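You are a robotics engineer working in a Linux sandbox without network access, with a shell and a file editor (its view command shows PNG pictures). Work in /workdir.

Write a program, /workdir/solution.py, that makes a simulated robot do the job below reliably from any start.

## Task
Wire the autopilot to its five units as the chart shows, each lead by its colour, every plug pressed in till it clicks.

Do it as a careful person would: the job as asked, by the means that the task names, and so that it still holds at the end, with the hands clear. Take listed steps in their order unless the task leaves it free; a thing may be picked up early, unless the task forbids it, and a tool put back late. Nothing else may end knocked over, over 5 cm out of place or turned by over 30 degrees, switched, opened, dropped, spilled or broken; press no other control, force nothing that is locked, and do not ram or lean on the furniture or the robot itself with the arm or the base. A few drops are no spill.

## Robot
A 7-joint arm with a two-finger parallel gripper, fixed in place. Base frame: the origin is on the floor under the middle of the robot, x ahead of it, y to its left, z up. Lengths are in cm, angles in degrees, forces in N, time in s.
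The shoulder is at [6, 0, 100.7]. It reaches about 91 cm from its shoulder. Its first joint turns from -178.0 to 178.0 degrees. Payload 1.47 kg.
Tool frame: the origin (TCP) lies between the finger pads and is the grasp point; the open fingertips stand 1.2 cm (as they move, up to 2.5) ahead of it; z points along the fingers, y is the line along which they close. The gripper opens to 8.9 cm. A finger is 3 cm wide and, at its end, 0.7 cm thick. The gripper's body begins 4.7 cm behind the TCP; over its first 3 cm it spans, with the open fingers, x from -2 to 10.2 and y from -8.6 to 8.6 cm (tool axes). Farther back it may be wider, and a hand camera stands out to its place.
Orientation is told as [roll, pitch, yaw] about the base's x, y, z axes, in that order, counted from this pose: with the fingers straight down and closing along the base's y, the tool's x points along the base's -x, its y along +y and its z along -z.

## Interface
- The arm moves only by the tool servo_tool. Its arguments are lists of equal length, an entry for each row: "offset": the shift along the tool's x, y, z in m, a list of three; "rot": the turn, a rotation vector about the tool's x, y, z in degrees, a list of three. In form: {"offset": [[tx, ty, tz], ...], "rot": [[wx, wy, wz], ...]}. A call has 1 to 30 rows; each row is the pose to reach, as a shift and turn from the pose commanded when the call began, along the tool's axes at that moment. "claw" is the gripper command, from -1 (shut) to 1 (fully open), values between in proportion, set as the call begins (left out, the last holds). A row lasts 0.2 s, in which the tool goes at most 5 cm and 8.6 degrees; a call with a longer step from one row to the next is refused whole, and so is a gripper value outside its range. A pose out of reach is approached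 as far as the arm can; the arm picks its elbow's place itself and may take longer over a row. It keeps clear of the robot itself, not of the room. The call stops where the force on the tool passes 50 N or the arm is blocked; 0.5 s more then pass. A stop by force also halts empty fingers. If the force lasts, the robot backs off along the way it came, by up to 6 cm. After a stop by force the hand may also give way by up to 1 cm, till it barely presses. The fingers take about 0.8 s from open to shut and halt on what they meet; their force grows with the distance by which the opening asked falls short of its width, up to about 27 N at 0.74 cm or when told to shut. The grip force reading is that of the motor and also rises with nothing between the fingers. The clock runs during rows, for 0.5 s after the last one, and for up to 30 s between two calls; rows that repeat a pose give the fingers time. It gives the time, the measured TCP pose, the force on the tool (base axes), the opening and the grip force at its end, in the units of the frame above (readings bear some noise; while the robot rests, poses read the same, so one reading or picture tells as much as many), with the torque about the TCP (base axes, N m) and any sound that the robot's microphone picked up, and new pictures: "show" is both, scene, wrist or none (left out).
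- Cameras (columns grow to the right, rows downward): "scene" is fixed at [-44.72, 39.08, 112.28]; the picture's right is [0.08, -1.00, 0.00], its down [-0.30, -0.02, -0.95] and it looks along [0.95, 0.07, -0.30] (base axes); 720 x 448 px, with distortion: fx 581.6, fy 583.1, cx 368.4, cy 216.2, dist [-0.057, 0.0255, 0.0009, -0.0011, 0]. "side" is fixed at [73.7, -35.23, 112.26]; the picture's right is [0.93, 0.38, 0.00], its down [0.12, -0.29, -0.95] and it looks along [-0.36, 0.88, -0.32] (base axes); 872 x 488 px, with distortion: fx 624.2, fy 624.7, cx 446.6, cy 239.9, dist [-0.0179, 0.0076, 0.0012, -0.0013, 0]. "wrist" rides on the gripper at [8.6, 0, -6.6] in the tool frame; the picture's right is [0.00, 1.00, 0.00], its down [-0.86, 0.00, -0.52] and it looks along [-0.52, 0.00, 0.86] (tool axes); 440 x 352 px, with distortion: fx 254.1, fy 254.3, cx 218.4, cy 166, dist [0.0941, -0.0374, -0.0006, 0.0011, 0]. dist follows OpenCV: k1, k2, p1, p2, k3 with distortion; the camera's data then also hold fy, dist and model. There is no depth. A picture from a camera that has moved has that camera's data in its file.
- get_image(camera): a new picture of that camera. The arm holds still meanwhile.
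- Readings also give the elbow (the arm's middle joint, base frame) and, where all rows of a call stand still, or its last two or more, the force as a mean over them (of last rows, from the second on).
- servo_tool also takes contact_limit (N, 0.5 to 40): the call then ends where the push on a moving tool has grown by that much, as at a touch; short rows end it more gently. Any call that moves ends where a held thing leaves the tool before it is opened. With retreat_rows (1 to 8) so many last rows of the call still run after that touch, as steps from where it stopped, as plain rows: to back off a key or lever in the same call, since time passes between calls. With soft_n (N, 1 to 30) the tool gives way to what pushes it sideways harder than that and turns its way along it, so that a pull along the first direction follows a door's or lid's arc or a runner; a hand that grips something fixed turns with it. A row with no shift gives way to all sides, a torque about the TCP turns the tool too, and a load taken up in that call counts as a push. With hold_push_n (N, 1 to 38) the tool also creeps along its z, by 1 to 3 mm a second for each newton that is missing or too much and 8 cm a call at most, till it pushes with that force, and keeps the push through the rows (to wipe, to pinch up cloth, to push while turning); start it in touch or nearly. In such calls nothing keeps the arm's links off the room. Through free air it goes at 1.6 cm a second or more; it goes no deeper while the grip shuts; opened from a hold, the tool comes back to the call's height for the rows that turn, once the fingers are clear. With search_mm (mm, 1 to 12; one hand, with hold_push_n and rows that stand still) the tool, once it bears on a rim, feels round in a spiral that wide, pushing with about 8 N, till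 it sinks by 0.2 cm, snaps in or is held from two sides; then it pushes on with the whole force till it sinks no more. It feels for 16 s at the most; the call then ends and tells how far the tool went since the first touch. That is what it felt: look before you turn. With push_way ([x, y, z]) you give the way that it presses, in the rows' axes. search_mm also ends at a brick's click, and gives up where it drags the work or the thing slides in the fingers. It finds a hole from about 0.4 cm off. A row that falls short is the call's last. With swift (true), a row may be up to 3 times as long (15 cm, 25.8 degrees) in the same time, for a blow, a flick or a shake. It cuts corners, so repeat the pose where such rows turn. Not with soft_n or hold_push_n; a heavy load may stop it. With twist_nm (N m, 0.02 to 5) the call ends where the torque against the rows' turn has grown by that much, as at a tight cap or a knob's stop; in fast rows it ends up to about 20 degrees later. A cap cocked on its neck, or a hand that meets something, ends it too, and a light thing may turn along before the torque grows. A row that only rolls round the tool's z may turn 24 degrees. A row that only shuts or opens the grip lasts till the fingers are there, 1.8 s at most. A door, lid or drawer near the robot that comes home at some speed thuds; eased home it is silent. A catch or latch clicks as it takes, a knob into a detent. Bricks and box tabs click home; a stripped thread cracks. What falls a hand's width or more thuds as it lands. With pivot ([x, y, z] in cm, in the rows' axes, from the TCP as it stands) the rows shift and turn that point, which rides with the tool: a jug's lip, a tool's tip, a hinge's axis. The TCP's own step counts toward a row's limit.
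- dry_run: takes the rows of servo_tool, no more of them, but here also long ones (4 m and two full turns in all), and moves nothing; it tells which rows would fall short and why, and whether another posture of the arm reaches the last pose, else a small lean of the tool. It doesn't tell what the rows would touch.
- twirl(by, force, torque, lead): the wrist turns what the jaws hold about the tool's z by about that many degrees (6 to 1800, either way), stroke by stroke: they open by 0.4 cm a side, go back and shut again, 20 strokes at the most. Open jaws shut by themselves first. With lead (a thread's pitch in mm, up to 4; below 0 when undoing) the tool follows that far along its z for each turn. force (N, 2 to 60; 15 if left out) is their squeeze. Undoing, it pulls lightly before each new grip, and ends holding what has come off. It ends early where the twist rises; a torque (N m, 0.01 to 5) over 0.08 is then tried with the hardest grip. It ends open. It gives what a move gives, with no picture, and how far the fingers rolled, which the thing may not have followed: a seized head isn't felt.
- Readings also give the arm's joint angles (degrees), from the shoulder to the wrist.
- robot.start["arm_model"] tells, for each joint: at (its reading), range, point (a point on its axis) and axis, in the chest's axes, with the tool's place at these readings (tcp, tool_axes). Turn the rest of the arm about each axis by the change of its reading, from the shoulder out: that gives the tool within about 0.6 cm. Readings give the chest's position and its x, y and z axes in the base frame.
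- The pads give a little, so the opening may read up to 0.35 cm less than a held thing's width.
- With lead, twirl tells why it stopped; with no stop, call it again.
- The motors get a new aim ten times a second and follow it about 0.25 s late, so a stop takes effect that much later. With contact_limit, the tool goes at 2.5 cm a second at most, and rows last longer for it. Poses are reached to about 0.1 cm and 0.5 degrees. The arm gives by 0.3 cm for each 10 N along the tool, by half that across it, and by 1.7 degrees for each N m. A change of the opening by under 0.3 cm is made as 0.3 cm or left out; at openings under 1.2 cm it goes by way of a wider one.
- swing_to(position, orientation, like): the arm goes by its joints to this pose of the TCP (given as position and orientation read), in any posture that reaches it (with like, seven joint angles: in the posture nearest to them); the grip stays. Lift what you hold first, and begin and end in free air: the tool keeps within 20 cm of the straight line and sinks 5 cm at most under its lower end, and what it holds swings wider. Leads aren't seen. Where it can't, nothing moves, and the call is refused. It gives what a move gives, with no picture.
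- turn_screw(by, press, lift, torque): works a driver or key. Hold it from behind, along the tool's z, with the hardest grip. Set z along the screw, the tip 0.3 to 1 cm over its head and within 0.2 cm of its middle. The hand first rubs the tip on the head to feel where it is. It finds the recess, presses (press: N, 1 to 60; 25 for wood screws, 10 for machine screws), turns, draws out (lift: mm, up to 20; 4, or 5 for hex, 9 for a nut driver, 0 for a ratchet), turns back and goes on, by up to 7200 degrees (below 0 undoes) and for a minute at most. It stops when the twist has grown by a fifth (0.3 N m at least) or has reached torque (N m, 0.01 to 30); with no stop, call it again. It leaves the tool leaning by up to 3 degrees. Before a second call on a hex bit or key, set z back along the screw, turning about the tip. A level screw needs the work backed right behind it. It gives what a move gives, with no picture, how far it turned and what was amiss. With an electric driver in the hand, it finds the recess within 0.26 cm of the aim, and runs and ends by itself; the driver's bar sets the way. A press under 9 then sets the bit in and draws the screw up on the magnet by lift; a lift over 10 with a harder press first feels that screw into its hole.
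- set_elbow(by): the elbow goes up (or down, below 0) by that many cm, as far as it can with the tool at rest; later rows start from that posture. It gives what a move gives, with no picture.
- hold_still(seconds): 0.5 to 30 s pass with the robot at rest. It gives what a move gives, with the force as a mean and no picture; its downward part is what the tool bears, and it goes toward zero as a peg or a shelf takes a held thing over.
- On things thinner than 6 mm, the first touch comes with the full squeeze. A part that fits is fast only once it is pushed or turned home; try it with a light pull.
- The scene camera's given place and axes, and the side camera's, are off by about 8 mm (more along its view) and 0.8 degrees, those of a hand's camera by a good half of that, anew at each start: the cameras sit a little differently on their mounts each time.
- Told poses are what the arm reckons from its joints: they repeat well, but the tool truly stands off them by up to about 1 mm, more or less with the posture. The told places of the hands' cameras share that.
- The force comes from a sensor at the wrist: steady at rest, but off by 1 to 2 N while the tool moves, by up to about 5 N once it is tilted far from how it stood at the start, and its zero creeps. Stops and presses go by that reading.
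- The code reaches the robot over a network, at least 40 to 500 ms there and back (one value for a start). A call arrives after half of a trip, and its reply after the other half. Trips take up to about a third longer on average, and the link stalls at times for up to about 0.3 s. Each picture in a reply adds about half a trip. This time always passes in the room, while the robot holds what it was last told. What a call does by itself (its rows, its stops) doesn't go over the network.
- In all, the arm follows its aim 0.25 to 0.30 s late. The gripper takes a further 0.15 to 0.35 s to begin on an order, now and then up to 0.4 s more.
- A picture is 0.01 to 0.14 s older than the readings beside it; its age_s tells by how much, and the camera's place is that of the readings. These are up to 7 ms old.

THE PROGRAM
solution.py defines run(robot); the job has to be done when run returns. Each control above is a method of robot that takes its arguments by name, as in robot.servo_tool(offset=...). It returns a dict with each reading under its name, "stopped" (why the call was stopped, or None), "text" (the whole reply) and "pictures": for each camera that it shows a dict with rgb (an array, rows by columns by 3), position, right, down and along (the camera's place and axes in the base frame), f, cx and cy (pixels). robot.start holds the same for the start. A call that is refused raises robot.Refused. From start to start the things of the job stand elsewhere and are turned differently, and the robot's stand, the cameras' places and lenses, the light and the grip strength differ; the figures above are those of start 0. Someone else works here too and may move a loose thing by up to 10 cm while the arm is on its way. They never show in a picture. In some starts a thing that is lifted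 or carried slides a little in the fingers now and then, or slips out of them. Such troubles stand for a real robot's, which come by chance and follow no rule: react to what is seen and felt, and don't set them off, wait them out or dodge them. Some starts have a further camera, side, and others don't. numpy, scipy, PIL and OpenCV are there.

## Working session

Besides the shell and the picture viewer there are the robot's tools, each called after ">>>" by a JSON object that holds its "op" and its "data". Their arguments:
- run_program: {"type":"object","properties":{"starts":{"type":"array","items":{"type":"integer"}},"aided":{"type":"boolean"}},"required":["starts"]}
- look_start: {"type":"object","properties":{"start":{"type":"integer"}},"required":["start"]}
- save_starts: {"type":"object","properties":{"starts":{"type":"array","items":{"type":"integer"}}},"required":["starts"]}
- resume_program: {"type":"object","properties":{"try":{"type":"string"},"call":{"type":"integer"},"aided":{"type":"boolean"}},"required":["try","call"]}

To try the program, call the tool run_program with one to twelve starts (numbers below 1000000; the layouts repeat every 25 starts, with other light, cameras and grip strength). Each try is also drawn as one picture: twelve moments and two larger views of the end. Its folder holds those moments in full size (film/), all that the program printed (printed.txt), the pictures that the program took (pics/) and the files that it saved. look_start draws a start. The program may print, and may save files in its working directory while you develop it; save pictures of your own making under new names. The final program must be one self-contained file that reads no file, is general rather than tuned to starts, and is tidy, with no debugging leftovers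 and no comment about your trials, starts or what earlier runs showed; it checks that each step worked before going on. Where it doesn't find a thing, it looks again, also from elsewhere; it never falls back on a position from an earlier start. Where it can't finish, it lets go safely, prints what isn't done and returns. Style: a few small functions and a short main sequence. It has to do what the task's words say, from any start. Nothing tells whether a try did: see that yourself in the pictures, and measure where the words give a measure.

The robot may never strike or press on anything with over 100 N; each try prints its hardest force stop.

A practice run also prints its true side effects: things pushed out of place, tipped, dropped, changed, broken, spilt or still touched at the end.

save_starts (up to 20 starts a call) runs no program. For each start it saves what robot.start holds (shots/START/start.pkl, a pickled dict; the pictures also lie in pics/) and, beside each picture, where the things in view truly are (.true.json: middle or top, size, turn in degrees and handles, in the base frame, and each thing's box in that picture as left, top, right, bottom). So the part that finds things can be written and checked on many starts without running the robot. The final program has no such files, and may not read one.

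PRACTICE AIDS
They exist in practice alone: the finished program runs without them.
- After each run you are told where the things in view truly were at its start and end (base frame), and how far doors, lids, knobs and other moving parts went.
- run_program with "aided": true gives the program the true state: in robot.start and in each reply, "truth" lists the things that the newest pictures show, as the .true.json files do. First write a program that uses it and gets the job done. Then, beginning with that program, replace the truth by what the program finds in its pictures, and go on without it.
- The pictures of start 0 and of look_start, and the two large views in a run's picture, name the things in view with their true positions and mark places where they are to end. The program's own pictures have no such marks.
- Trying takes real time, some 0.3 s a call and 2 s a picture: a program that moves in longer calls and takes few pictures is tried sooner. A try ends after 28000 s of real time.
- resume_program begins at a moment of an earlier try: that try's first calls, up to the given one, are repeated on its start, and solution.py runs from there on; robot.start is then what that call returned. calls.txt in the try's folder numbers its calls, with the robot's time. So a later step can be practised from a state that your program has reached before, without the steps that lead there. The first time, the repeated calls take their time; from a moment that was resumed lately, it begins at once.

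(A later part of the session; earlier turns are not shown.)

>>> {"op": "run_program", "data": {"starts": [412,413,414,415,416,417,418,419,420,421,422,423], "aided": false}}

```text
start 412: the program ran to its end; ended at 1387 s after 677 calls; force stops 0; side effects: none; picture: runs/064_start412/film.png
truly, at the start (base frame, cm): red lead middle [5.7, 49.2, 73.3]; red plug middle [11.6, 42.4, 73.6], turned -126.0 degrees; red plug middle [14.1, 45.9, 73.6], turned -126.0 degrees; blue lead middle [13.6, 57.2, 73.3]; blue plug middle [18.1, 49.5, 73.6], turned -135.0 degrees; blue plug middle [21.2, 52.6, 73.6], turned -135.0 degrees; yellow lead middle [18.8, 62.4, 73.3]; yellow plug middle [24.0, 54.8, 73.6], turned -131.0 degrees; yellow plug middle [26.9, 58.1, 73.6], turned -131.0 degrees; green lead middle [61.0, 8.2, 73.3]; green plug middle [56.2, 16.0, 73.6], turned 18.0 degrees; green plug middle [60.3, 17.4, 73.6], turned 18.0 degrees; white lead middle [58.1, 1.4, 73.3]; white plug middle [50.4, 6.4, 73.6], turned 44.0 degrees; white plug middle [53.6, 9.5, 73.6], turned 44.0 degrees
truly, at the end (base frame, cm): red lead middle [23.9, 35.6, 80.0]; red plug middle [22.0, 39.0, 76.8], turned 73.0 degrees; red plug middle [30.4, 32.0, 77.0], turned -95.0 degrees; blue lead middle [33.1, 41.5, 82.8]; blue plug middle [33.6, 35.3, 77.0], turned 135.0 degrees; blue plug middle [27.6, 44.6, 76.7], turned 134.0 degrees; yellow lead middle [41.1, 35.5, 84.7]; yellow plug middle [40.9, 36.7, 76.9], turned 135.0 degrees; yellow plug middle [36.6, 32.3, 76.9], turned 135.0 degrees; green lead middle [45.6, 29.2, 81.8]; green plug middle [39.5, 29.3, 76.8], turned -112.0 degrees; green plug middle [48.9, 23.4, 76.8], turned 168.0 degrees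; white lead middle [41.2, 24.7, 79.9]; white plug middle [36.3, 26.1, 76.8], turned -157.0 degrees; white plug middle [43.2, 17.8, 76.4], turned 167.0 degrees; wiring chart middle [47.6, 52.7, 87.5], turned -42.0 degrees
All five leads are wired.

start 413: the program ran to its end; ended at 1299 s after 697 calls; force stops 0; side effects: none; picture: runs/064_start413/film.png
truly, at the start (base frame, cm): red lead middle [8.0, 38.8, 73.3]; red plug middle [14.2, 32.2, 73.6], turned -123.0 degrees; red plug middle [16.6, 35.9, 73.6], turned -123.0 degrees; blue lead middle [16.3, 45.4, 73.3]; blue plug middle [22.1, 38.5, 73.6], turned -126.0 degrees; blue plug middle [24.6, 42.1, 73.6], turned -126.0 degrees; yellow lead middle [21.1, 54.3, 73.3]; yellow plug middle [26.4, 46.8, 73.6], turned -130.0 degrees; yellow plug middle [29.3, 50.2, 73.6], turned -130.0 degrees; green lead middle [67.4, -1.3, 73.3]; green plug middle [58.8, 2.0, 73.6], turned 56.0 degrees; green plug middle [61.3, 5.6, 73.6], turned 56.0 degrees; white lead middle [57.8, -5.6, 73.3]; white plug middle [50.2, -0.3, 73.6], turned 42.0 degrees; white plug middle [53.5, 2.6, 73.6], turned 42.0 degrees; wiring chart middle [56.3, 37.2, 87.5], turned -51.0 degrees
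truly, at the end (base frame, cm): red lead middle [29.9, 27.5, 81.2]; red plug middle [33.9, 21.4, 77.0], turned 38.0 degrees; red plug middle [25.5, 28.4, 76.8], turned 80.0 degrees; blue lead middle [35.3, 27.1, 79.2]; blue plug middle [37.2, 24.7, 77.1], turned -44.0 degrees; blue plug middle [31.2, 34.0, 76.7], turned 134.0 degrees; yellow lead middle [45.9, 24.9, 82.9]; yellow plug middle [44.5, 26.1, 76.9], turned 135.0 degrees; yellow plug middle [40.1, 21.7, 76.9], turned 135.0 degrees; green lead middle [49.1, 18.6, 81.7]; green plug middle [43.1, 18.7, 76.8], turned -126.0 degrees; green plug middle [52.4, 12.8, 76.8], turned 179.0 degrees; white lead middle [40.7, 12.2, 79.2]; white plug middle [46.7, 7.1, 76.4], turned -179.0 degrees; white plug middle [39.8, 15.5, 76.8], turned -38.0 degrees; wiring chart middle [56.3, 37.2, 87.5], turned -51.0 degrees
All five leads are wired.

start 414: the program ran to its end; ended at 1428 s after 710 calls; force stops 0; side effects: none; picture: runs/064_start414/film.png
truly, at the start (base frame, cm): red lead middle [11.1, 46.5, 73.3]; red plug middle [15.3, 38.5, 73.6], turned -138.0 degrees; red plug middle [18.6, 41.5, 73.6], turned -138.0 degrees; blue lead middle [16.4, 55.7, 73.3]; blue plug middle [20.3, 47.6, 73.6], turned -140.0 degrees; blue plug middle [23.7, 50.4, 73.6], turned -140.0 degrees; yellow lead middle [23.1, 64.5, 73.3]; yellow plug middle [26.8, 56.1, 73.6], turned -142.0 degrees; yellow plug middle [30.2, 58.9, 73.6], turned -142.0 degrees; green lead middle [67.4, 9.1, 73.3]; green plug middle [58.6, 11.9, 73.6], turned 59.0 degrees; green plug middle [60.9, 15.7, 73.6], turned 59.0 degrees; white lead middle [59.1, 0.7, 73.3]; white plug middle [50.7, 4.6, 73.6], turned 51.0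 degrees; white plug middle [53.5, 8.1, 73.6], turned 51.0 degrees; wiring chart middle [55.2, 41.4, 87.5], turned -46.0 degrees
truly, at the end (base frame, cm): red lead middle [32.1, 30.9, 79.5]; red plug middle [33.9, 28.5, 77.0], turned 126.0 degrees; red plug middle [25.5, 35.5, 76.8], turned 58.0 degrees; blue lead middle [37.3, 37.9, 81.3]; blue plug middle [37.1, 31.7, 77.0], turned 135.0 degrees; blue plug middle [31.2, 41.1, 76.7], turned 135.0 degrees; yellow lead middle [45.5, 30.9, 82.9]; yellow plug middle [44.5, 33.2, 76.9], turned 134.0 degrees; yellow plug middle [40.1, 28.7, 76.9], turned -44.0 degrees; green lead middle [49.1, 25.2, 82.4]; green plug middle [43.1, 25.8, 76.8], turned -130.0 degrees; green plug middle [52.4, 19.9, 76.8], turned 166.0 degrees; white lead middle [46.9, 19.8, 81.2]; white plug middle [39.8, 22.6, 76.8], turned -171.0 degrees; white plug middle [46.7, 14.2, 76.4], turned 151.0 degrees; wiring chart middle [55.2, 41.4, 87.5], turned -46.0 degrees
All five leads are wired.

start 415: the program ran to its end; ended at 1368 s after 697 calls; force stops 0; side effects: none; picture: runs/064_start415/film.png
truly, at the start (base frame, cm): red lead middle [25.1, 52.1, 73.3]; red plug middle [26.2, 43.2, 73.6], turned -159.0 degrees; red plug middle [30.3, 44.7, 73.6], turned -159.0 degrees; blue lead middle [28.1, 58.4, 73.3]; blue plug middle [31.8, 50.2, 73.6], turned -141.0 degrees; blue plug middle [35.2, 53.0, 73.6], turned -141.0 degrees; yellow lead middle [40.8, 67.0, 73.3]; yellow plug middle [45.4, 59.1, 73.6], turned -135.0 degrees; yellow plug middle [48.6, 62.2, 73.6], turned -135.0 degrees; green lead middle [80.8, 9.0, 73.3]; green plug middle [73.6, 14.8, 73.6], turned 38.0 degrees; green plug middle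 [77.1, 17.5, 73.6], turned 38.0 degrees; white lead middle [66.9, -0.4, 73.3]; white plug middle [61.3, 6.9, 73.6], turned 24.0 degrees; white plug middle [65.4, 8.7, 73.6], turned 24.0 degrees
truly, at the end (base frame, cm): red lead middle [42.7, 37.9, 82.4]; red plug middle [44.5, 32.0, 77.0], turned 173.0 degrees; red plug middle [36.1, 39.0, 76.8], turned -179.0 degrees; blue lead middle [48.1, 40.9, 81.0]; blue plug middle [47.7, 35.3, 77.0], turned 135.0 degrees; blue plug middle [41.8, 44.6, 76.7], turned 135.0 degrees; yellow lead middle [56.6, 34.8, 79.7]; yellow plug middle [55.1, 36.7, 76.9], turned 135.0 degrees; yellow plug middle [50.7, 32.3, 76.9], turned 134.0 degrees; green lead middle [59.8, 28.0, 83.5]; green plug middle [53.7, 29.3, 76.8], turned -171.0 degrees; green plug middle [63.0, 23.4, 76.8], turned 140.0 degrees; white lead middle [56.2, 24.3, 81.3]; white plug middle [50.4, 26.1, 76.8], turned -167.0 degrees; white plug middle [57.3, 17.8, 76.4], turned 150.0 degrees; wiring chart middle [69.6, 39.3, 87.5], turned -46.0 degrees
All five leads are wired.

start 416: the program ran to its end; ended at 1706 s after 790 calls; force stops 0; side effects: none; picture: runs/064_start416/film.png
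truly, at the start (base frame, cm): red lead middle [20.6, 45.8, 73.3]; red plug middle [24.3, 37.6, 73.6], turned -142.0 degrees; red plug middle [27.8, 40.3, 73.6], turned -142.0 degrees; blue lead middle [26.1, 51.8, 73.3]; blue plug middle [30.9, 44.2, 73.6], turned -133.0 degrees; blue plug middle [33.9, 47.4, 73.6], turned -133.0 degrees; yellow lead middle [42.4, 55.1, 73.3]; yellow plug middle [48.1, 47.9, 73.6], turned -127.0 degrees; yellow plug middle [50.8, 51.4, 73.6], turned -127.0 degrees; green lead middle [79.7, 6.3, 73.3]; green plug middle [70.7, 8.2, 73.6], turned 65.0 degrees; green plug middle [72.6, 12.1, 73.6], turned 65.0 degrees; white lead middle [70.1, -4.2, 73.3]; white plug middle [62.4, 0.8, 73.6], turned 44.0 degrees; white plug middle [65.6, 3.8, 73.6], turned 44.0 degrees
truly, at the end (base frame, cm): red lead middle [38.5, 25.7, 80.1]; red plug middle [44.5, 25.0, 77.0], turned 155.0 degrees; red plug middle [36.1, 31.9, 76.8], turned 44.0 degrees; blue lead middle [48.0, 33.9, 80.5]; blue plug middle [47.7, 28.2, 77.1], turned 135.0 degrees; blue plug middle [41.8, 37.5, 76.6], turned 135.0 degrees; yellow lead middle [56.0, 28.4, 83.7]; yellow plug middle [55.1, 29.6, 76.9], turned 135.0 degrees; yellow plug middle [50.7, 25.2, 76.9], turned 135.0 degrees; green lead middle [59.9, 21.6, 82.5]; green plug middle [53.7, 22.3, 76.8], turned -170.0 degrees; green plug middle [63.0, 16.3, 76.8], turned 173.0 degrees; white lead middle [56.1, 17.3, 81.3]; white plug middle [50.4, 19.0, 76.8], turned -173.0 degrees; white plug middle [57.3, 10.7, 76.4], turned 151.0 degrees; wiring chart middle [73.1, 38.5, 87.5], turned -44.0 degrees
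HEIGHT: the plug did not click
All five leads are wired.

start 417: the program ran to its end; ended at 1363 s after 702 calls; force stops 0; side effects: none; picture: runs/064_start417/film.png
truly, at the start (base frame, cm): red lead middle [16.8, 48.1, 73.3]; red plug middle [22.1, 40.9, 73.6], turned -130.0 degrees; red plug middle [25.0, 44.2, 73.6], turned -130.0 degrees; blue lead middle [25.0, 52.7, 73.3]; blue plug middle [29.4, 44.9, 73.6], turned -136.0 degrees; blue plug middle [32.6, 47.9, 73.6], turned -136.0 degrees; yellow lead middle [27.8, 58.9, 73.3]; yellow plug middle [34.3, 52.4, 73.6], turned -123.0 degrees; yellow plug middle [36.4, 56.0, 73.6], turned -118.0 degrees; green lead middle [78.9, 12.2, 73.3]; green plug middle [69.7, 12.1, 73.6], turned 77.0 degrees; green plug middle [70.7, 16.4, 73.6], turned 77.0 degrees; white lead middle [66.0, 1.9, 73.3]; white plug middle [57.9, 6.4, 73.6], turned 47.0 degrees; white plug middle [60.9, 9.6, 73.6], turned 47.0 degrees
truly, at the end (base frame, cm): red lead middle [38.4, 35.2, 81.2]; red plug middle [40.9, 28.5, 77.0], turned -173.0 degrees; red plug middle [32.6, 35.4, 76.8], turned 46.0 degrees; blue lead middle [41.1, 35.7, 78.2]; blue plug middle [44.2, 31.7, 77.1], turned 135.0 degrees; blue plug middle [38.2, 41.1, 76.7], turned 134.0 degrees; yellow lead middle [53.4, 31.6, 82.6]; yellow plug middle [51.6, 33.2, 76.8], turned 135.0 degrees; yellow plug middle [47.2, 28.7, 76.9], turned 135.0 degrees; green lead middle [55.9, 25.4, 78.8]; green plug middle [50.1, 25.8, 76.8], turned 8.0 degrees; green plug middle [59.5, 19.9, 76.8], turned 113.0 degrees; white lead middle [52.3, 20.9, 80.8]; white plug middle [46.9, 22.5, 76.8], turned -173.0 degrees; white plug middle [53.8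, 14.2, 76.4], turned -176.0 degrees; wiring chart middle [66.8, 39.0, 87.5], turned -42.0 degrees
All five leads are wired.

start 418: the program ran to its end; ended at 1421 s after 689 calls; force stops 0; side effects: none; picture: runs/064_start418/film.png
truly, at the start (base frame, cm): red lead middle [14.8, 50.5, 73.3]; red plug middle [21.3, 44.3, 73.6], turned -120.0 degrees; red plug middle [23.5, 48.1, 73.6], turned -120.0 degrees; blue lead middle [24.3, 52.1, 73.3]; blue plug middle [29.6, 44.8, 73.6], turned -130.0 degrees; blue plug middle [32.4, 48.2, 73.6], turned -130.0 degrees; yellow lead middle [35.0, 64.6, 73.3]; yellow plug middle [35.4, 55.4, 73.6], turned -164.0 degrees; yellow plug middle [39.6, 56.6, 73.6], turned -164.0 degrees; green lead middle [73.8, 8.8, 73.3]; green plug middle [66.8, 14.7, 73.6], turned 36.0 degrees; green plug middle [70.4, 17.3, 73.6], turned 36.0 degrees; white lead middle [68.5, -3.9, 73.3]; white plug middle [62.8, 3.3, 73.6], turned 25.0 degrees; white plug middle [66.8, 5.1, 73.6], turned 25.0 degrees
truly, at the end (base frame, cm): red lead middle [38.1, 35.4, 81.3]; red plug middle [40.9, 28.4, 77.0], turned 158.0 degrees; red plug middle [32.6, 35.4, 76.8], turned 73.0 degrees; blue lead middle [44.3, 37.6, 81.2]; blue plug middle [44.2, 31.7, 77.1], turned 135.0 degrees; blue plug middle [38.2, 41.0, 76.7], turned 135.0 degrees; yellow lead middle [52.7, 31.3, 80.5]; yellow plug middle [51.5, 33.2, 76.9], turned 135.0 degrees; yellow plug middle [47.2, 28.8, 76.9], turned -44.0 degrees; green lead middle [56.3, 25.6, 81.8]; green plug middle [50.1, 25.8, 76.8], turned -127.0 degrees; green plug middle [59.5, 19.9, 76.8], turned 164.0 degrees; white lead middle [52.6, 20.7, 81.4]; white plug middle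 [46.9, 22.5, 76.8], turned -169.0 degrees; white plug middle [53.8, 14.2, 76.4], turned 151.0 degrees; wiring chart middle [64.9, 45.0, 87.5], turned -52.0 degrees
All five leads are wired.

start 419: the program ran to its end; ended at 2243 s after 1141 calls; force stops 0; side effects: none; picture: runs/064_start419/film.png
truly, at the start (base frame, cm): red lead middle [18.3, 54.1, 73.3]; red plug middle [23.7, 46.8, 73.6], turned -130.0 degrees; red plug middle [26.5, 50.2, 73.6], turned -130.0 degrees; blue lead middle [28.6, 55.9, 73.3]; blue plug middle [33.4, 48.3, 73.6], turned -133.0 degrees; blue plug middle [36.5, 51.5, 73.6], turned -133.0 degrees; yellow lead middle [38.3, 62.2, 73.3]; yellow plug middle [45.8, 56.8, 73.6], turned -112.0 degrees; yellow plug middle [47.4, 60.8, 73.6], turned -112.0 degrees; green lead middle [82.0, 14.1, 73.3]; green plug middle [72.8, 14.3, 73.6], turned 75.0 degrees; green plug middle [73.9, 18.5, 73.6], turned 75.0 degrees; white lead middle [76.1, 3.0, 73.3]; white plug middle [67.3, 5.6, 73.6], turned 60.0 degrees; white plug middle [69.5, 9.4, 73.6], turned 60.0 degrees
truly, at the end (base frame, cm): red lead middle [42.8, 36.6, 79.9]; red plug middle [44.5, 32.0, 77.0], turned 158.0 degrees; red plug middle [36.1, 39.0, 76.9], turned 53.0 degrees; blue lead middle [47.9, 41.2, 80.4]; blue plug middle [47.7, 35.3, 77.1], turned 136.0 degrees; blue plug middle [41.8, 44.6, 76.7], turned 134.0 degrees; yellow lead middle [54.0, 35.7, 83.2]; yellow plug middle [55.1, 36.7, 76.8], turned -45.0 degrees; yellow plug middle [50.7, 32.3, 76.9], turned -44.0 degrees; green lead middle [60.1, 29.2, 83.6]; green plug middle [63.0, 23.4, 76.8], turned -171.0 degrees; green plug middle [53.7, 29.3, 76.8], turned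 -130.0 degrees; white lead middle [54.1, 25.0, 79.8]; white plug middle [57.3, 17.8, 76.4], turned 176.0 degrees; white plug middle [50.4, 26.1, 76.8], turned -68.0 degrees; wiring chart middle [73.7, 42.6, 87.5], turned -51.0 degrees
RADIO: the plug did not click
RADIO: the plug did not click
GPS: the plug has slipped out of the fingers
BUZZER: the plug did not click
BUZZER: the plug did not click
All five leads are wired.

start 420: the program ran to its end; ended at 1386 s after 668 calls; force stops 0; side effects: none; picture: runs/064_start420/film.png
truly, at the start (base frame, cm): red lead middle [12.4, 59.3, 73.3]; red plug middle [16.5, 51.3, 73.6], turned -139.0 degrees; red plug middle [19.8, 54.2, 73.6], turned -139.0 degrees; blue lead middle [21.7, 63.4, 73.3]; blue plug middle [26.3, 55.6, 73.6], turned -135.0 degrees; blue plug middle [29.4, 58.7, 73.6], turned -135.0 degrees; yellow lead middle [24.2, 71.0, 73.3]; yellow plug middle [30.3, 64.1, 73.6], turned -124.0 degrees; yellow plug middle [32.8, 67.8, 73.6], turned -124.0 degrees; green lead middle [74.2, 22.5, 73.3]; green plug middle [65.2, 24.6, 73.6], turned 63.0 degrees; green plug middle [67.2, 28.5, 73.6], turned 63.0 degrees; white lead middle [62.9, 13.2, 73.3]; white plug middle [55.6, 18.8, 73.6], turned 39.0 degrees; white plug middle [59.1, 21.6, 73.6], turned 39.0 degrees
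truly, at the end (base frame, cm): red lead middle [35.5, 44.5, 81.6]; red plug middle [37.4, 39.1, 77.0], turned 171.0 degrees; red plug middle [29.0, 46.1, 76.9], turned 86.0 degrees; blue lead middle [40.3, 48.5, 82.9]; blue plug middle [40.7, 42.4, 77.0], turned 135.0 degrees; blue plug middle [34.7, 51.7, 76.7], turned 135.0 degrees; yellow lead middle [47.1, 45.1, 79.7]; yellow plug middle [48.0, 43.7, 76.9], turned 136.0 degrees; yellow plug middle [43.6, 39.4, 76.9], turned 135.0 degrees; green lead middle [50.1, 35.4, 80.1]; green plug middle [55.9, 30.5, 76.8], turned 164.0 degrees; green plug middle [46.6, 36.4, 76.8], turned -52.0 degrees; white lead middle [48.9, 31.5, 81.1]; white plug middle [43.3, 33.1, 76.8], turned 172.0 degrees; white plug middle [50.3, 24.8, 76.4], turned 168.0 degrees; wiring chart middle [56.0, 59.0, 87.5], turned -45.0 degrees
All five leads are wired.

start 421: the program ran to its end; ended at 1580 s after 678 calls; force stops 0; side effects: none; picture: runs/064_start421/film.png
truly, at the start (base frame, cm): red lead middle [15.1, 41.5, 73.3]; red plug middle [20.8, 34.5, 73.6], turned -127.0 degrees; red plug middle [23.4, 38.0, 73.6], turned -127.0 degrees; blue lead middle [20.6, 50.1, 73.3]; blue plug middle [25.2, 42.4, 73.6], turned -135.0 degrees; blue plug middle [28.3, 45.5, 73.6], turned -135.0 degrees; yellow lead middle [37.7, 56.3, 73.3]; yellow plug middle [42.6, 48.5, 73.6], turned -133.0 degrees; yellow plug middle [45.7, 51.7, 73.6], turned -133.0 degrees; green lead middle [73.0, 0.8, 73.3]; green plug middle [64.8, 5.0, 73.6], turned 49.0 degrees; green plug middle [67.7, 8.4, 73.6], turned 49.0 degrees; white lead middle [67.7, -2.8, 73.3]; white plug middle [59.0, 0.0, 73.6], turned 58.0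 degrees; white plug middle [61.3, 3.8, 73.6], turned 58.0 degrees; wiring chart middle [67.5, 29.5, 87.5], turned -46.0 degrees
truly, at the end (base frame, cm): red lead middle [34.7, 31.7, 81.3]; red plug middle [37.4, 24.9, 77.0], turned 158.0 degrees; red plug middle [29.1, 31.9, 76.8], turned 43.0 degrees; blue lead middle [38.4, 33.0, 78.0]; blue plug middle [40.6, 28.2, 77.1], turned 136.0 degrees; blue plug middle [34.7, 37.5, 76.7], turned 134.0 degrees; yellow lead middle [45.5, 31.0, 81.6]; yellow plug middle [43.6, 25.3, 76.9], turned -46.0 degrees; yellow plug middle [48.0, 29.6, 76.9], turned 135.0 degrees; green lead middle [52.8, 22.1, 81.7]; green plug middle [46.6, 22.3, 76.8], turned -128.0 degrees; green plug middle [55.9, 16.3, 76.8], turned -161.0 degrees; white lead middle [47.8, 17.1, 79.6]; white plug middle [50.3, 10.7, 76.4], turned 179.0 degrees; white plug middle [43.3, 19.0, 76.8], turned 9.0 degrees; wiring chart middle [67.5, 29.5, 87.5], turned -46.0 degrees
All five leads are wired.

start 422: the program ran to its end; ended at 1782 s after 765 calls; force stops 0; side effects: none; picture: runs/064_start422/film.png
truly, at the start (base frame, cm): red lead middle [24.8, 45.2, 73.3]; red plug middle [29.7, 37.6, 73.6], turned -133.0 degrees; red plug middle [32.7, 40.8, 73.6], turned -133.0 degrees; blue lead middle [29.9, 52.8, 73.3]; blue plug middle [35.9, 46.1, 73.6], turned -124.0 degrees; blue plug middle [38.3, 49.7, 73.6], turned -124.0 degrees; yellow lead middle [37.1, 64.1, 73.3]; yellow plug middle [40.9, 55.8, 73.6], turned -141.0 degrees; yellow plug middle [44.3, 58.5, 73.6], turned -141.0 degrees; green lead middle [82.4, 5.9, 73.3]; green plug middle [74.1, 9.9, 73.6], turned 50.0 degrees; green plug middle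 [76.9, 13.3, 73.6], turned 50.0 degrees; white lead middle [76.4, -0.6, 73.3]; white plug middle [68.7, 4.5, 73.6], turned 43.0 degrees; white plug middle [72.0, 7.5, 73.6], turned 43.0 degrees
truly, at the end (base frame, cm): red lead middle [45.1, 35.4, 81.3]; red plug middle [48.0, 28.5, 77.0], turned 172.0 degrees; red plug middle [39.7, 35.4, 76.9], turned 44.0 degrees; blue lead middle [51.3, 37.6, 81.5]; blue plug middle [51.3, 31.7, 77.1], turned 134.0 degrees; blue plug middle [45.3, 41.0, 76.7], turned 135.0 degrees; yellow lead middle [57.2, 34.7, 79.3]; yellow plug middle [58.6, 33.2, 76.8], turned 136.0 degrees; yellow plug middle [54.2, 28.8, 76.8], turned 135.0 degrees; green lead middle [63.4, 25.6, 81.7]; green plug middle [57.2, 25.8, 76.8], turned -112.0 degrees; green plug middle [66.5, 19.9, 76.8], turned -178.0 degrees; white lead middle [59.8, 21.2, 80.0]; white plug middle [60.9, 14.2, 76.4], turned 137.0 degrees; white plug middle [53.9, 22.5, 76.8], turned 95.0 degrees; wiring chart middle [62.2, 54.3, 87.5], turned -45.0 degrees
All five leads are wired.

start 423: the program ran to its end; ended at 2602 s after 1326 calls; force stops 0; side effects: none; picture: runs/064_start423/film.png
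truly, at the start (base frame, cm): red lead middle [15.2, 34.8, 73.3]; red plug middle [21.0, 27.9, 73.6], turned -126.0 degrees; red plug middle [23.6, 31.4, 73.6], turned -126.0 degrees; blue lead middle [17.6, 44.1, 73.3]; blue plug middle [23.3, 37.2, 73.6], turned -126.0 degrees; blue plug middle [25.9, 40.7, 73.6], turned -126.0 degrees; yellow lead middle [39.8, 51.3, 73.3]; yellow plug middle [39.2, 42.2, 73.6], turned -170.0 degrees; yellow plug middle [43.5, 42.9, 73.6], turned -170.0 degrees; green lead middle [71.1, -1.2, 73.3]; green plug middle [61.9, -0.1, 73.6], turned 70.0 degrees; green plug middle [63.5, 4.0, 73.6], turned 70.0 degrees; white lead middle [64.4, -12.7, 73.3]; white plug middle [56.6, -7.9, 73.6], turned 45.0 degrees; white plug middle [59.7, -4.8, 73.6], turned 45.0 degrees
truly, at the end (base frame, cm): red lead middle [34.4, 25.2, 81.6]; red plug middle [29.1, 24.9, 76.8], turned -180.0 degrees; red plug middle [37.4, 17.9, 77.0], turned -101.0 degrees; blue lead middle [41.0, 26.8, 80.0]; blue plug middle [40.6, 21.2, 77.1], turned 135.0 degrees; blue plug middle [34.7, 30.5, 76.7], turned 134.0 degrees; yellow lead middle [48.7, 18.8, 80.0]; yellow plug middle [48.0, 22.6, 76.9], turned 135.0 degrees; yellow plug middle [43.6, 18.2, 76.9], turned -45.0 degrees; green lead middle [52.8, 15.0, 81.8]; green plug middle [46.6, 15.2, 76.8], turned -130.0 degrees; green plug middle [55.9, 9.3, 76.8], turned -166.0 degrees; white lead middle [48.9, 10.3, 81.1]; white plug middle [43.3, 12.0, 76.8], turned -173.0 degrees; white plug middle [50.3, 3.6, 76.4], turned 169.0 degrees; wiring chart middle [64.8, 26.3, 87.5], turned -39.0 degrees
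RADIO: the plug did not click
RADIO: the plug did not click
RADIO: the plug did not click
RADIO: the plug did not click
All five leads are wired.
```

View /workdir/runs/064_start423/film.png

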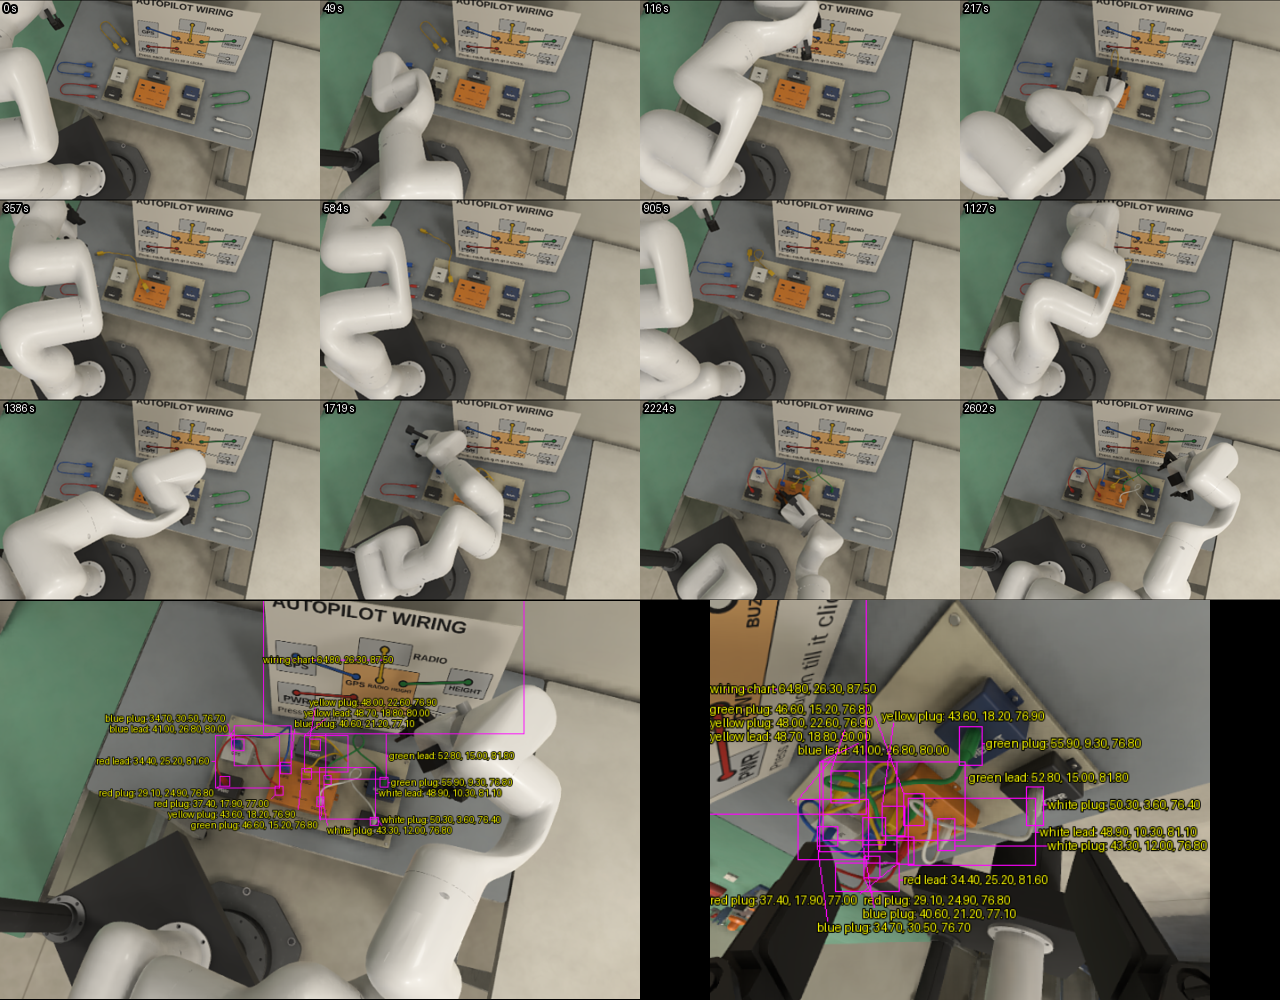

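```bash
cd /workdir; cmp solution.py runs/064_start423/solution.py && echo same; grep -h -B9 "^RADIO: the plug did not click" runs/05[78]_*/dbg.txt runs/062_*/dbg.txt | grep -v -E "wind|ready|TROUBLE|^RADIO" | cut -c1-150 | head -90
```

```text
same
board 16 0.08 [145.55 142.71 124.51] [34.98 30.75 73.04] [ 0.   -0.04 -0.09  0.04  0.14  0.07  0.  ]
yellow 0 plan c29 g8 a35A b-1 w1.7 at[-26  11] y15 dip-0 roll0 rest[0 0] y-104 move none t 123.4 n 26
   grip 1.72 [ 0.   -0.05 -0.03] true[-0.04  0.03  0.12] tilt 90 vs 90
   then c29 g8 a35A b-1 w1.7 at[-26  11] y15 dip-0 roll0 rest[0 0] y154
   hover 1.72 true[0.18 0.07 0.12] tilt 16 vs 0
   felt [ 0.04  0.02 -0.01 -0.   -0.02 -0.   -0.02 -0.04 -0.04 -0.03 -0.03 -0.03 -0.06 -0.06 -0.07 -0.06 -0.06 -0.1  -0.06 -0.05]
   failed true[0.46 0.06 0.03] tilt 23 vs 0
--
   then c5 g4 a60B b-1 w1.2 at[0 2] y0 dip90 roll0
   HEARD pop 1537.7
   hover 1.21 true[0.17 0.02 0.09] tilt 4 vs 0
   felt [ 0.12 -0.08]
   press 22 False [ 0.08 -0.07 -0.73] -0.37
   press 25 False [ 0.2   0.12 -0.58] -0.17
   failed true[ 0.14 -0.    0.25] tilt 5 vs 3
--
yellow 0 plan c2 g0 a60B b-1 w1.2 at[0 8] y0 dip90 roll0 move none t 1835.5 n 160
   grip 1.21 [-0.01  0.02 -0.01] true[-0.05 -0.05  0.13] tilt 4 vs 0
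   then c2 g0 a60B b-1 w1.2 at[0 8] y0 dip90 roll0
   HEARD pop 1859.5
   hover 1.21 true[-0.49 -0.02  0.42] tilt 6 vs 0
   felt [0.17 0.33 0.3  0.31 0.31 0.33 0.3  0.3  0.34 0.35 0.36 0.35 0.32 0.34 0.33 0.31 0.3  0.31 0.27 0.28]
   failed true[-0.51  0.04  0.36] tilt 3 vs 0
--
   grip 1.73 [ 0.01 -0.07 -0.03] true[-0.19  0.05  0.27] tilt 90 vs 90
   then c13 g1 a28A b1 w1.7 at[-3  2] y-127 dip0 roll0
   hover 1.73 true[-0.26  0.11  0.18] tilt 2 vs 0
   felt [ 0.15  0.13  0.16  0.15  0.13 -0.01]
   press 22 False [-0.23 -0.25 -0.86] -0.27
   failed true[-0.23  0.08  0.12] tilt 4 vs 5
--
   grip 1.72 [-0.04  0.02 -0.04] true[-0.01 -0.01  0.12] tilt 90 vs 90
   then c18 g5 a14A b1 w1.7 at[-2  3] y-122 dip0 roll-0
   hover 1.68 true[-0.01 -0.01  0.17] tilt 1 vs 0
   felt [ 0.1  -0.06]
   press 22 False [-0.17 -0.08 -0.88] -0.26
   failed true[0.03 0.07 0.18] tilt 3 vs 4
--
   jammed 2.0
   jammed 1.36
   grip 1.72 [-0.15  0.64 -0.55] true[-0.14  0.07 -0.76] tilt 90 vs 84
   then c10 g0 a28A b1 w1.7 at[1 1] y-118 dip6 roll38
   hover 1.72 true[-0.09  0.06 -0.85] tilt 6 vs 0
   felt [-0.71]
   failed true[-0.14  0.07 -0.84] tilt 6 vs 0
--
   then c5 g1 a28A b-1 w1.2 at[-3 -1] y-80 dip-0 roll0
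   hover 1.2 true[0.04 0.04 0.09] tilt 1 vs 0
   felt [ 0.05 -0.73]
   press 22 False [ 0.12 -0.08 -0.24] -0.28
   press 25 False [ 0.14  0.06 -0.15] -0.02
   press 28 False [ 0.1   0.05 -0.06] 0.24
   failed true[ 0.18 -0.05  0.36] tilt 4 vs 3
--
   jammed 2.04
   grip 1.68 [ 0.    0.66 -0.51] true[-0.11  0.26  0.28] tilt 58 vs 58
   then c31 g9 a43A b0 w1.7 at[ 1 -8] y-109 dip32 roll17
   hover 1.68 true[-0.09  0.23  0.23] tilt 10 vs 0
   felt [0.27 0.22]
   failed true[-0.09 -0.75  1.28] tilt 85 vs 0
  LEFT
--
   then c3 g1 a28A b1 w1.2 at[0 2] y-177 dip0 roll-0
   hover 1.2 true[-0.  -0.   0.1] tilt 5 vs 0
   felt [ 0.09 -0.6 ]
   press 22 False [ 0.07 -0.09 -0.08] -0.53
   felt [ 0.09 -0.6  -0.6  -0.6  -0.6  -0.02 -0.05  0.01  0.01 -0.65]
   press 22 False [ 0.05 -0.04 -0.05] -0.59
   failed true[0.06 0.01 0.09] tilt 6 vs 1
--
   grip 1.68 [-0.02  0.03 -0.01] true[-0.02  0.    0.05] tilt 90 vs 90
   then c27 g5 a60B b1 w1.7 at[-26  15] y51 dip-0 roll0 rest[-2  0] y96
   hover 1.68 true[-0.41  0.07  0.04] tilt 22 vs 0
   felt [-0.16 -0.31]
   press 22 False [ 1.04 -0.11 -1.23] 0.08
   failed true[-0.46  0.47 -0.28] tilt 72 vs 3
  LEFT
--
   then c3 g0 a28A b1 w1.2 at[0 1] y-151 dip2 roll-34
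   hover 1.19 true[-0.06  0.04  0.08] tilt 9 vs 0
   felt [ 0.08 -0.05]
   press 22 False [ 0.1  -0.07 -0.02] -1.15
   felt [ 0.08 -0.05 -0.05 -0.05 -0.05 -0.04 -0.03 -0.5 ]
   press 22 False [ 0.1  -0.1  -0.26] -0.57
   failed true[-0.09  0.04 -0.  ] tilt 7 vs 2
--
   refused [   6.  -26.   39.  170.  161.   34. -151.] [ -25.  -11.   66.  170.  168.   49. -165.]
   BYFEEL 3 0.9
   hover 1.72 true[-0.26  0.04 -0.04] tilt 0 vs 0
   felt [-0.05 -0.12 -0.04 -0.03 -0.08 -0.06 -0.24]
```

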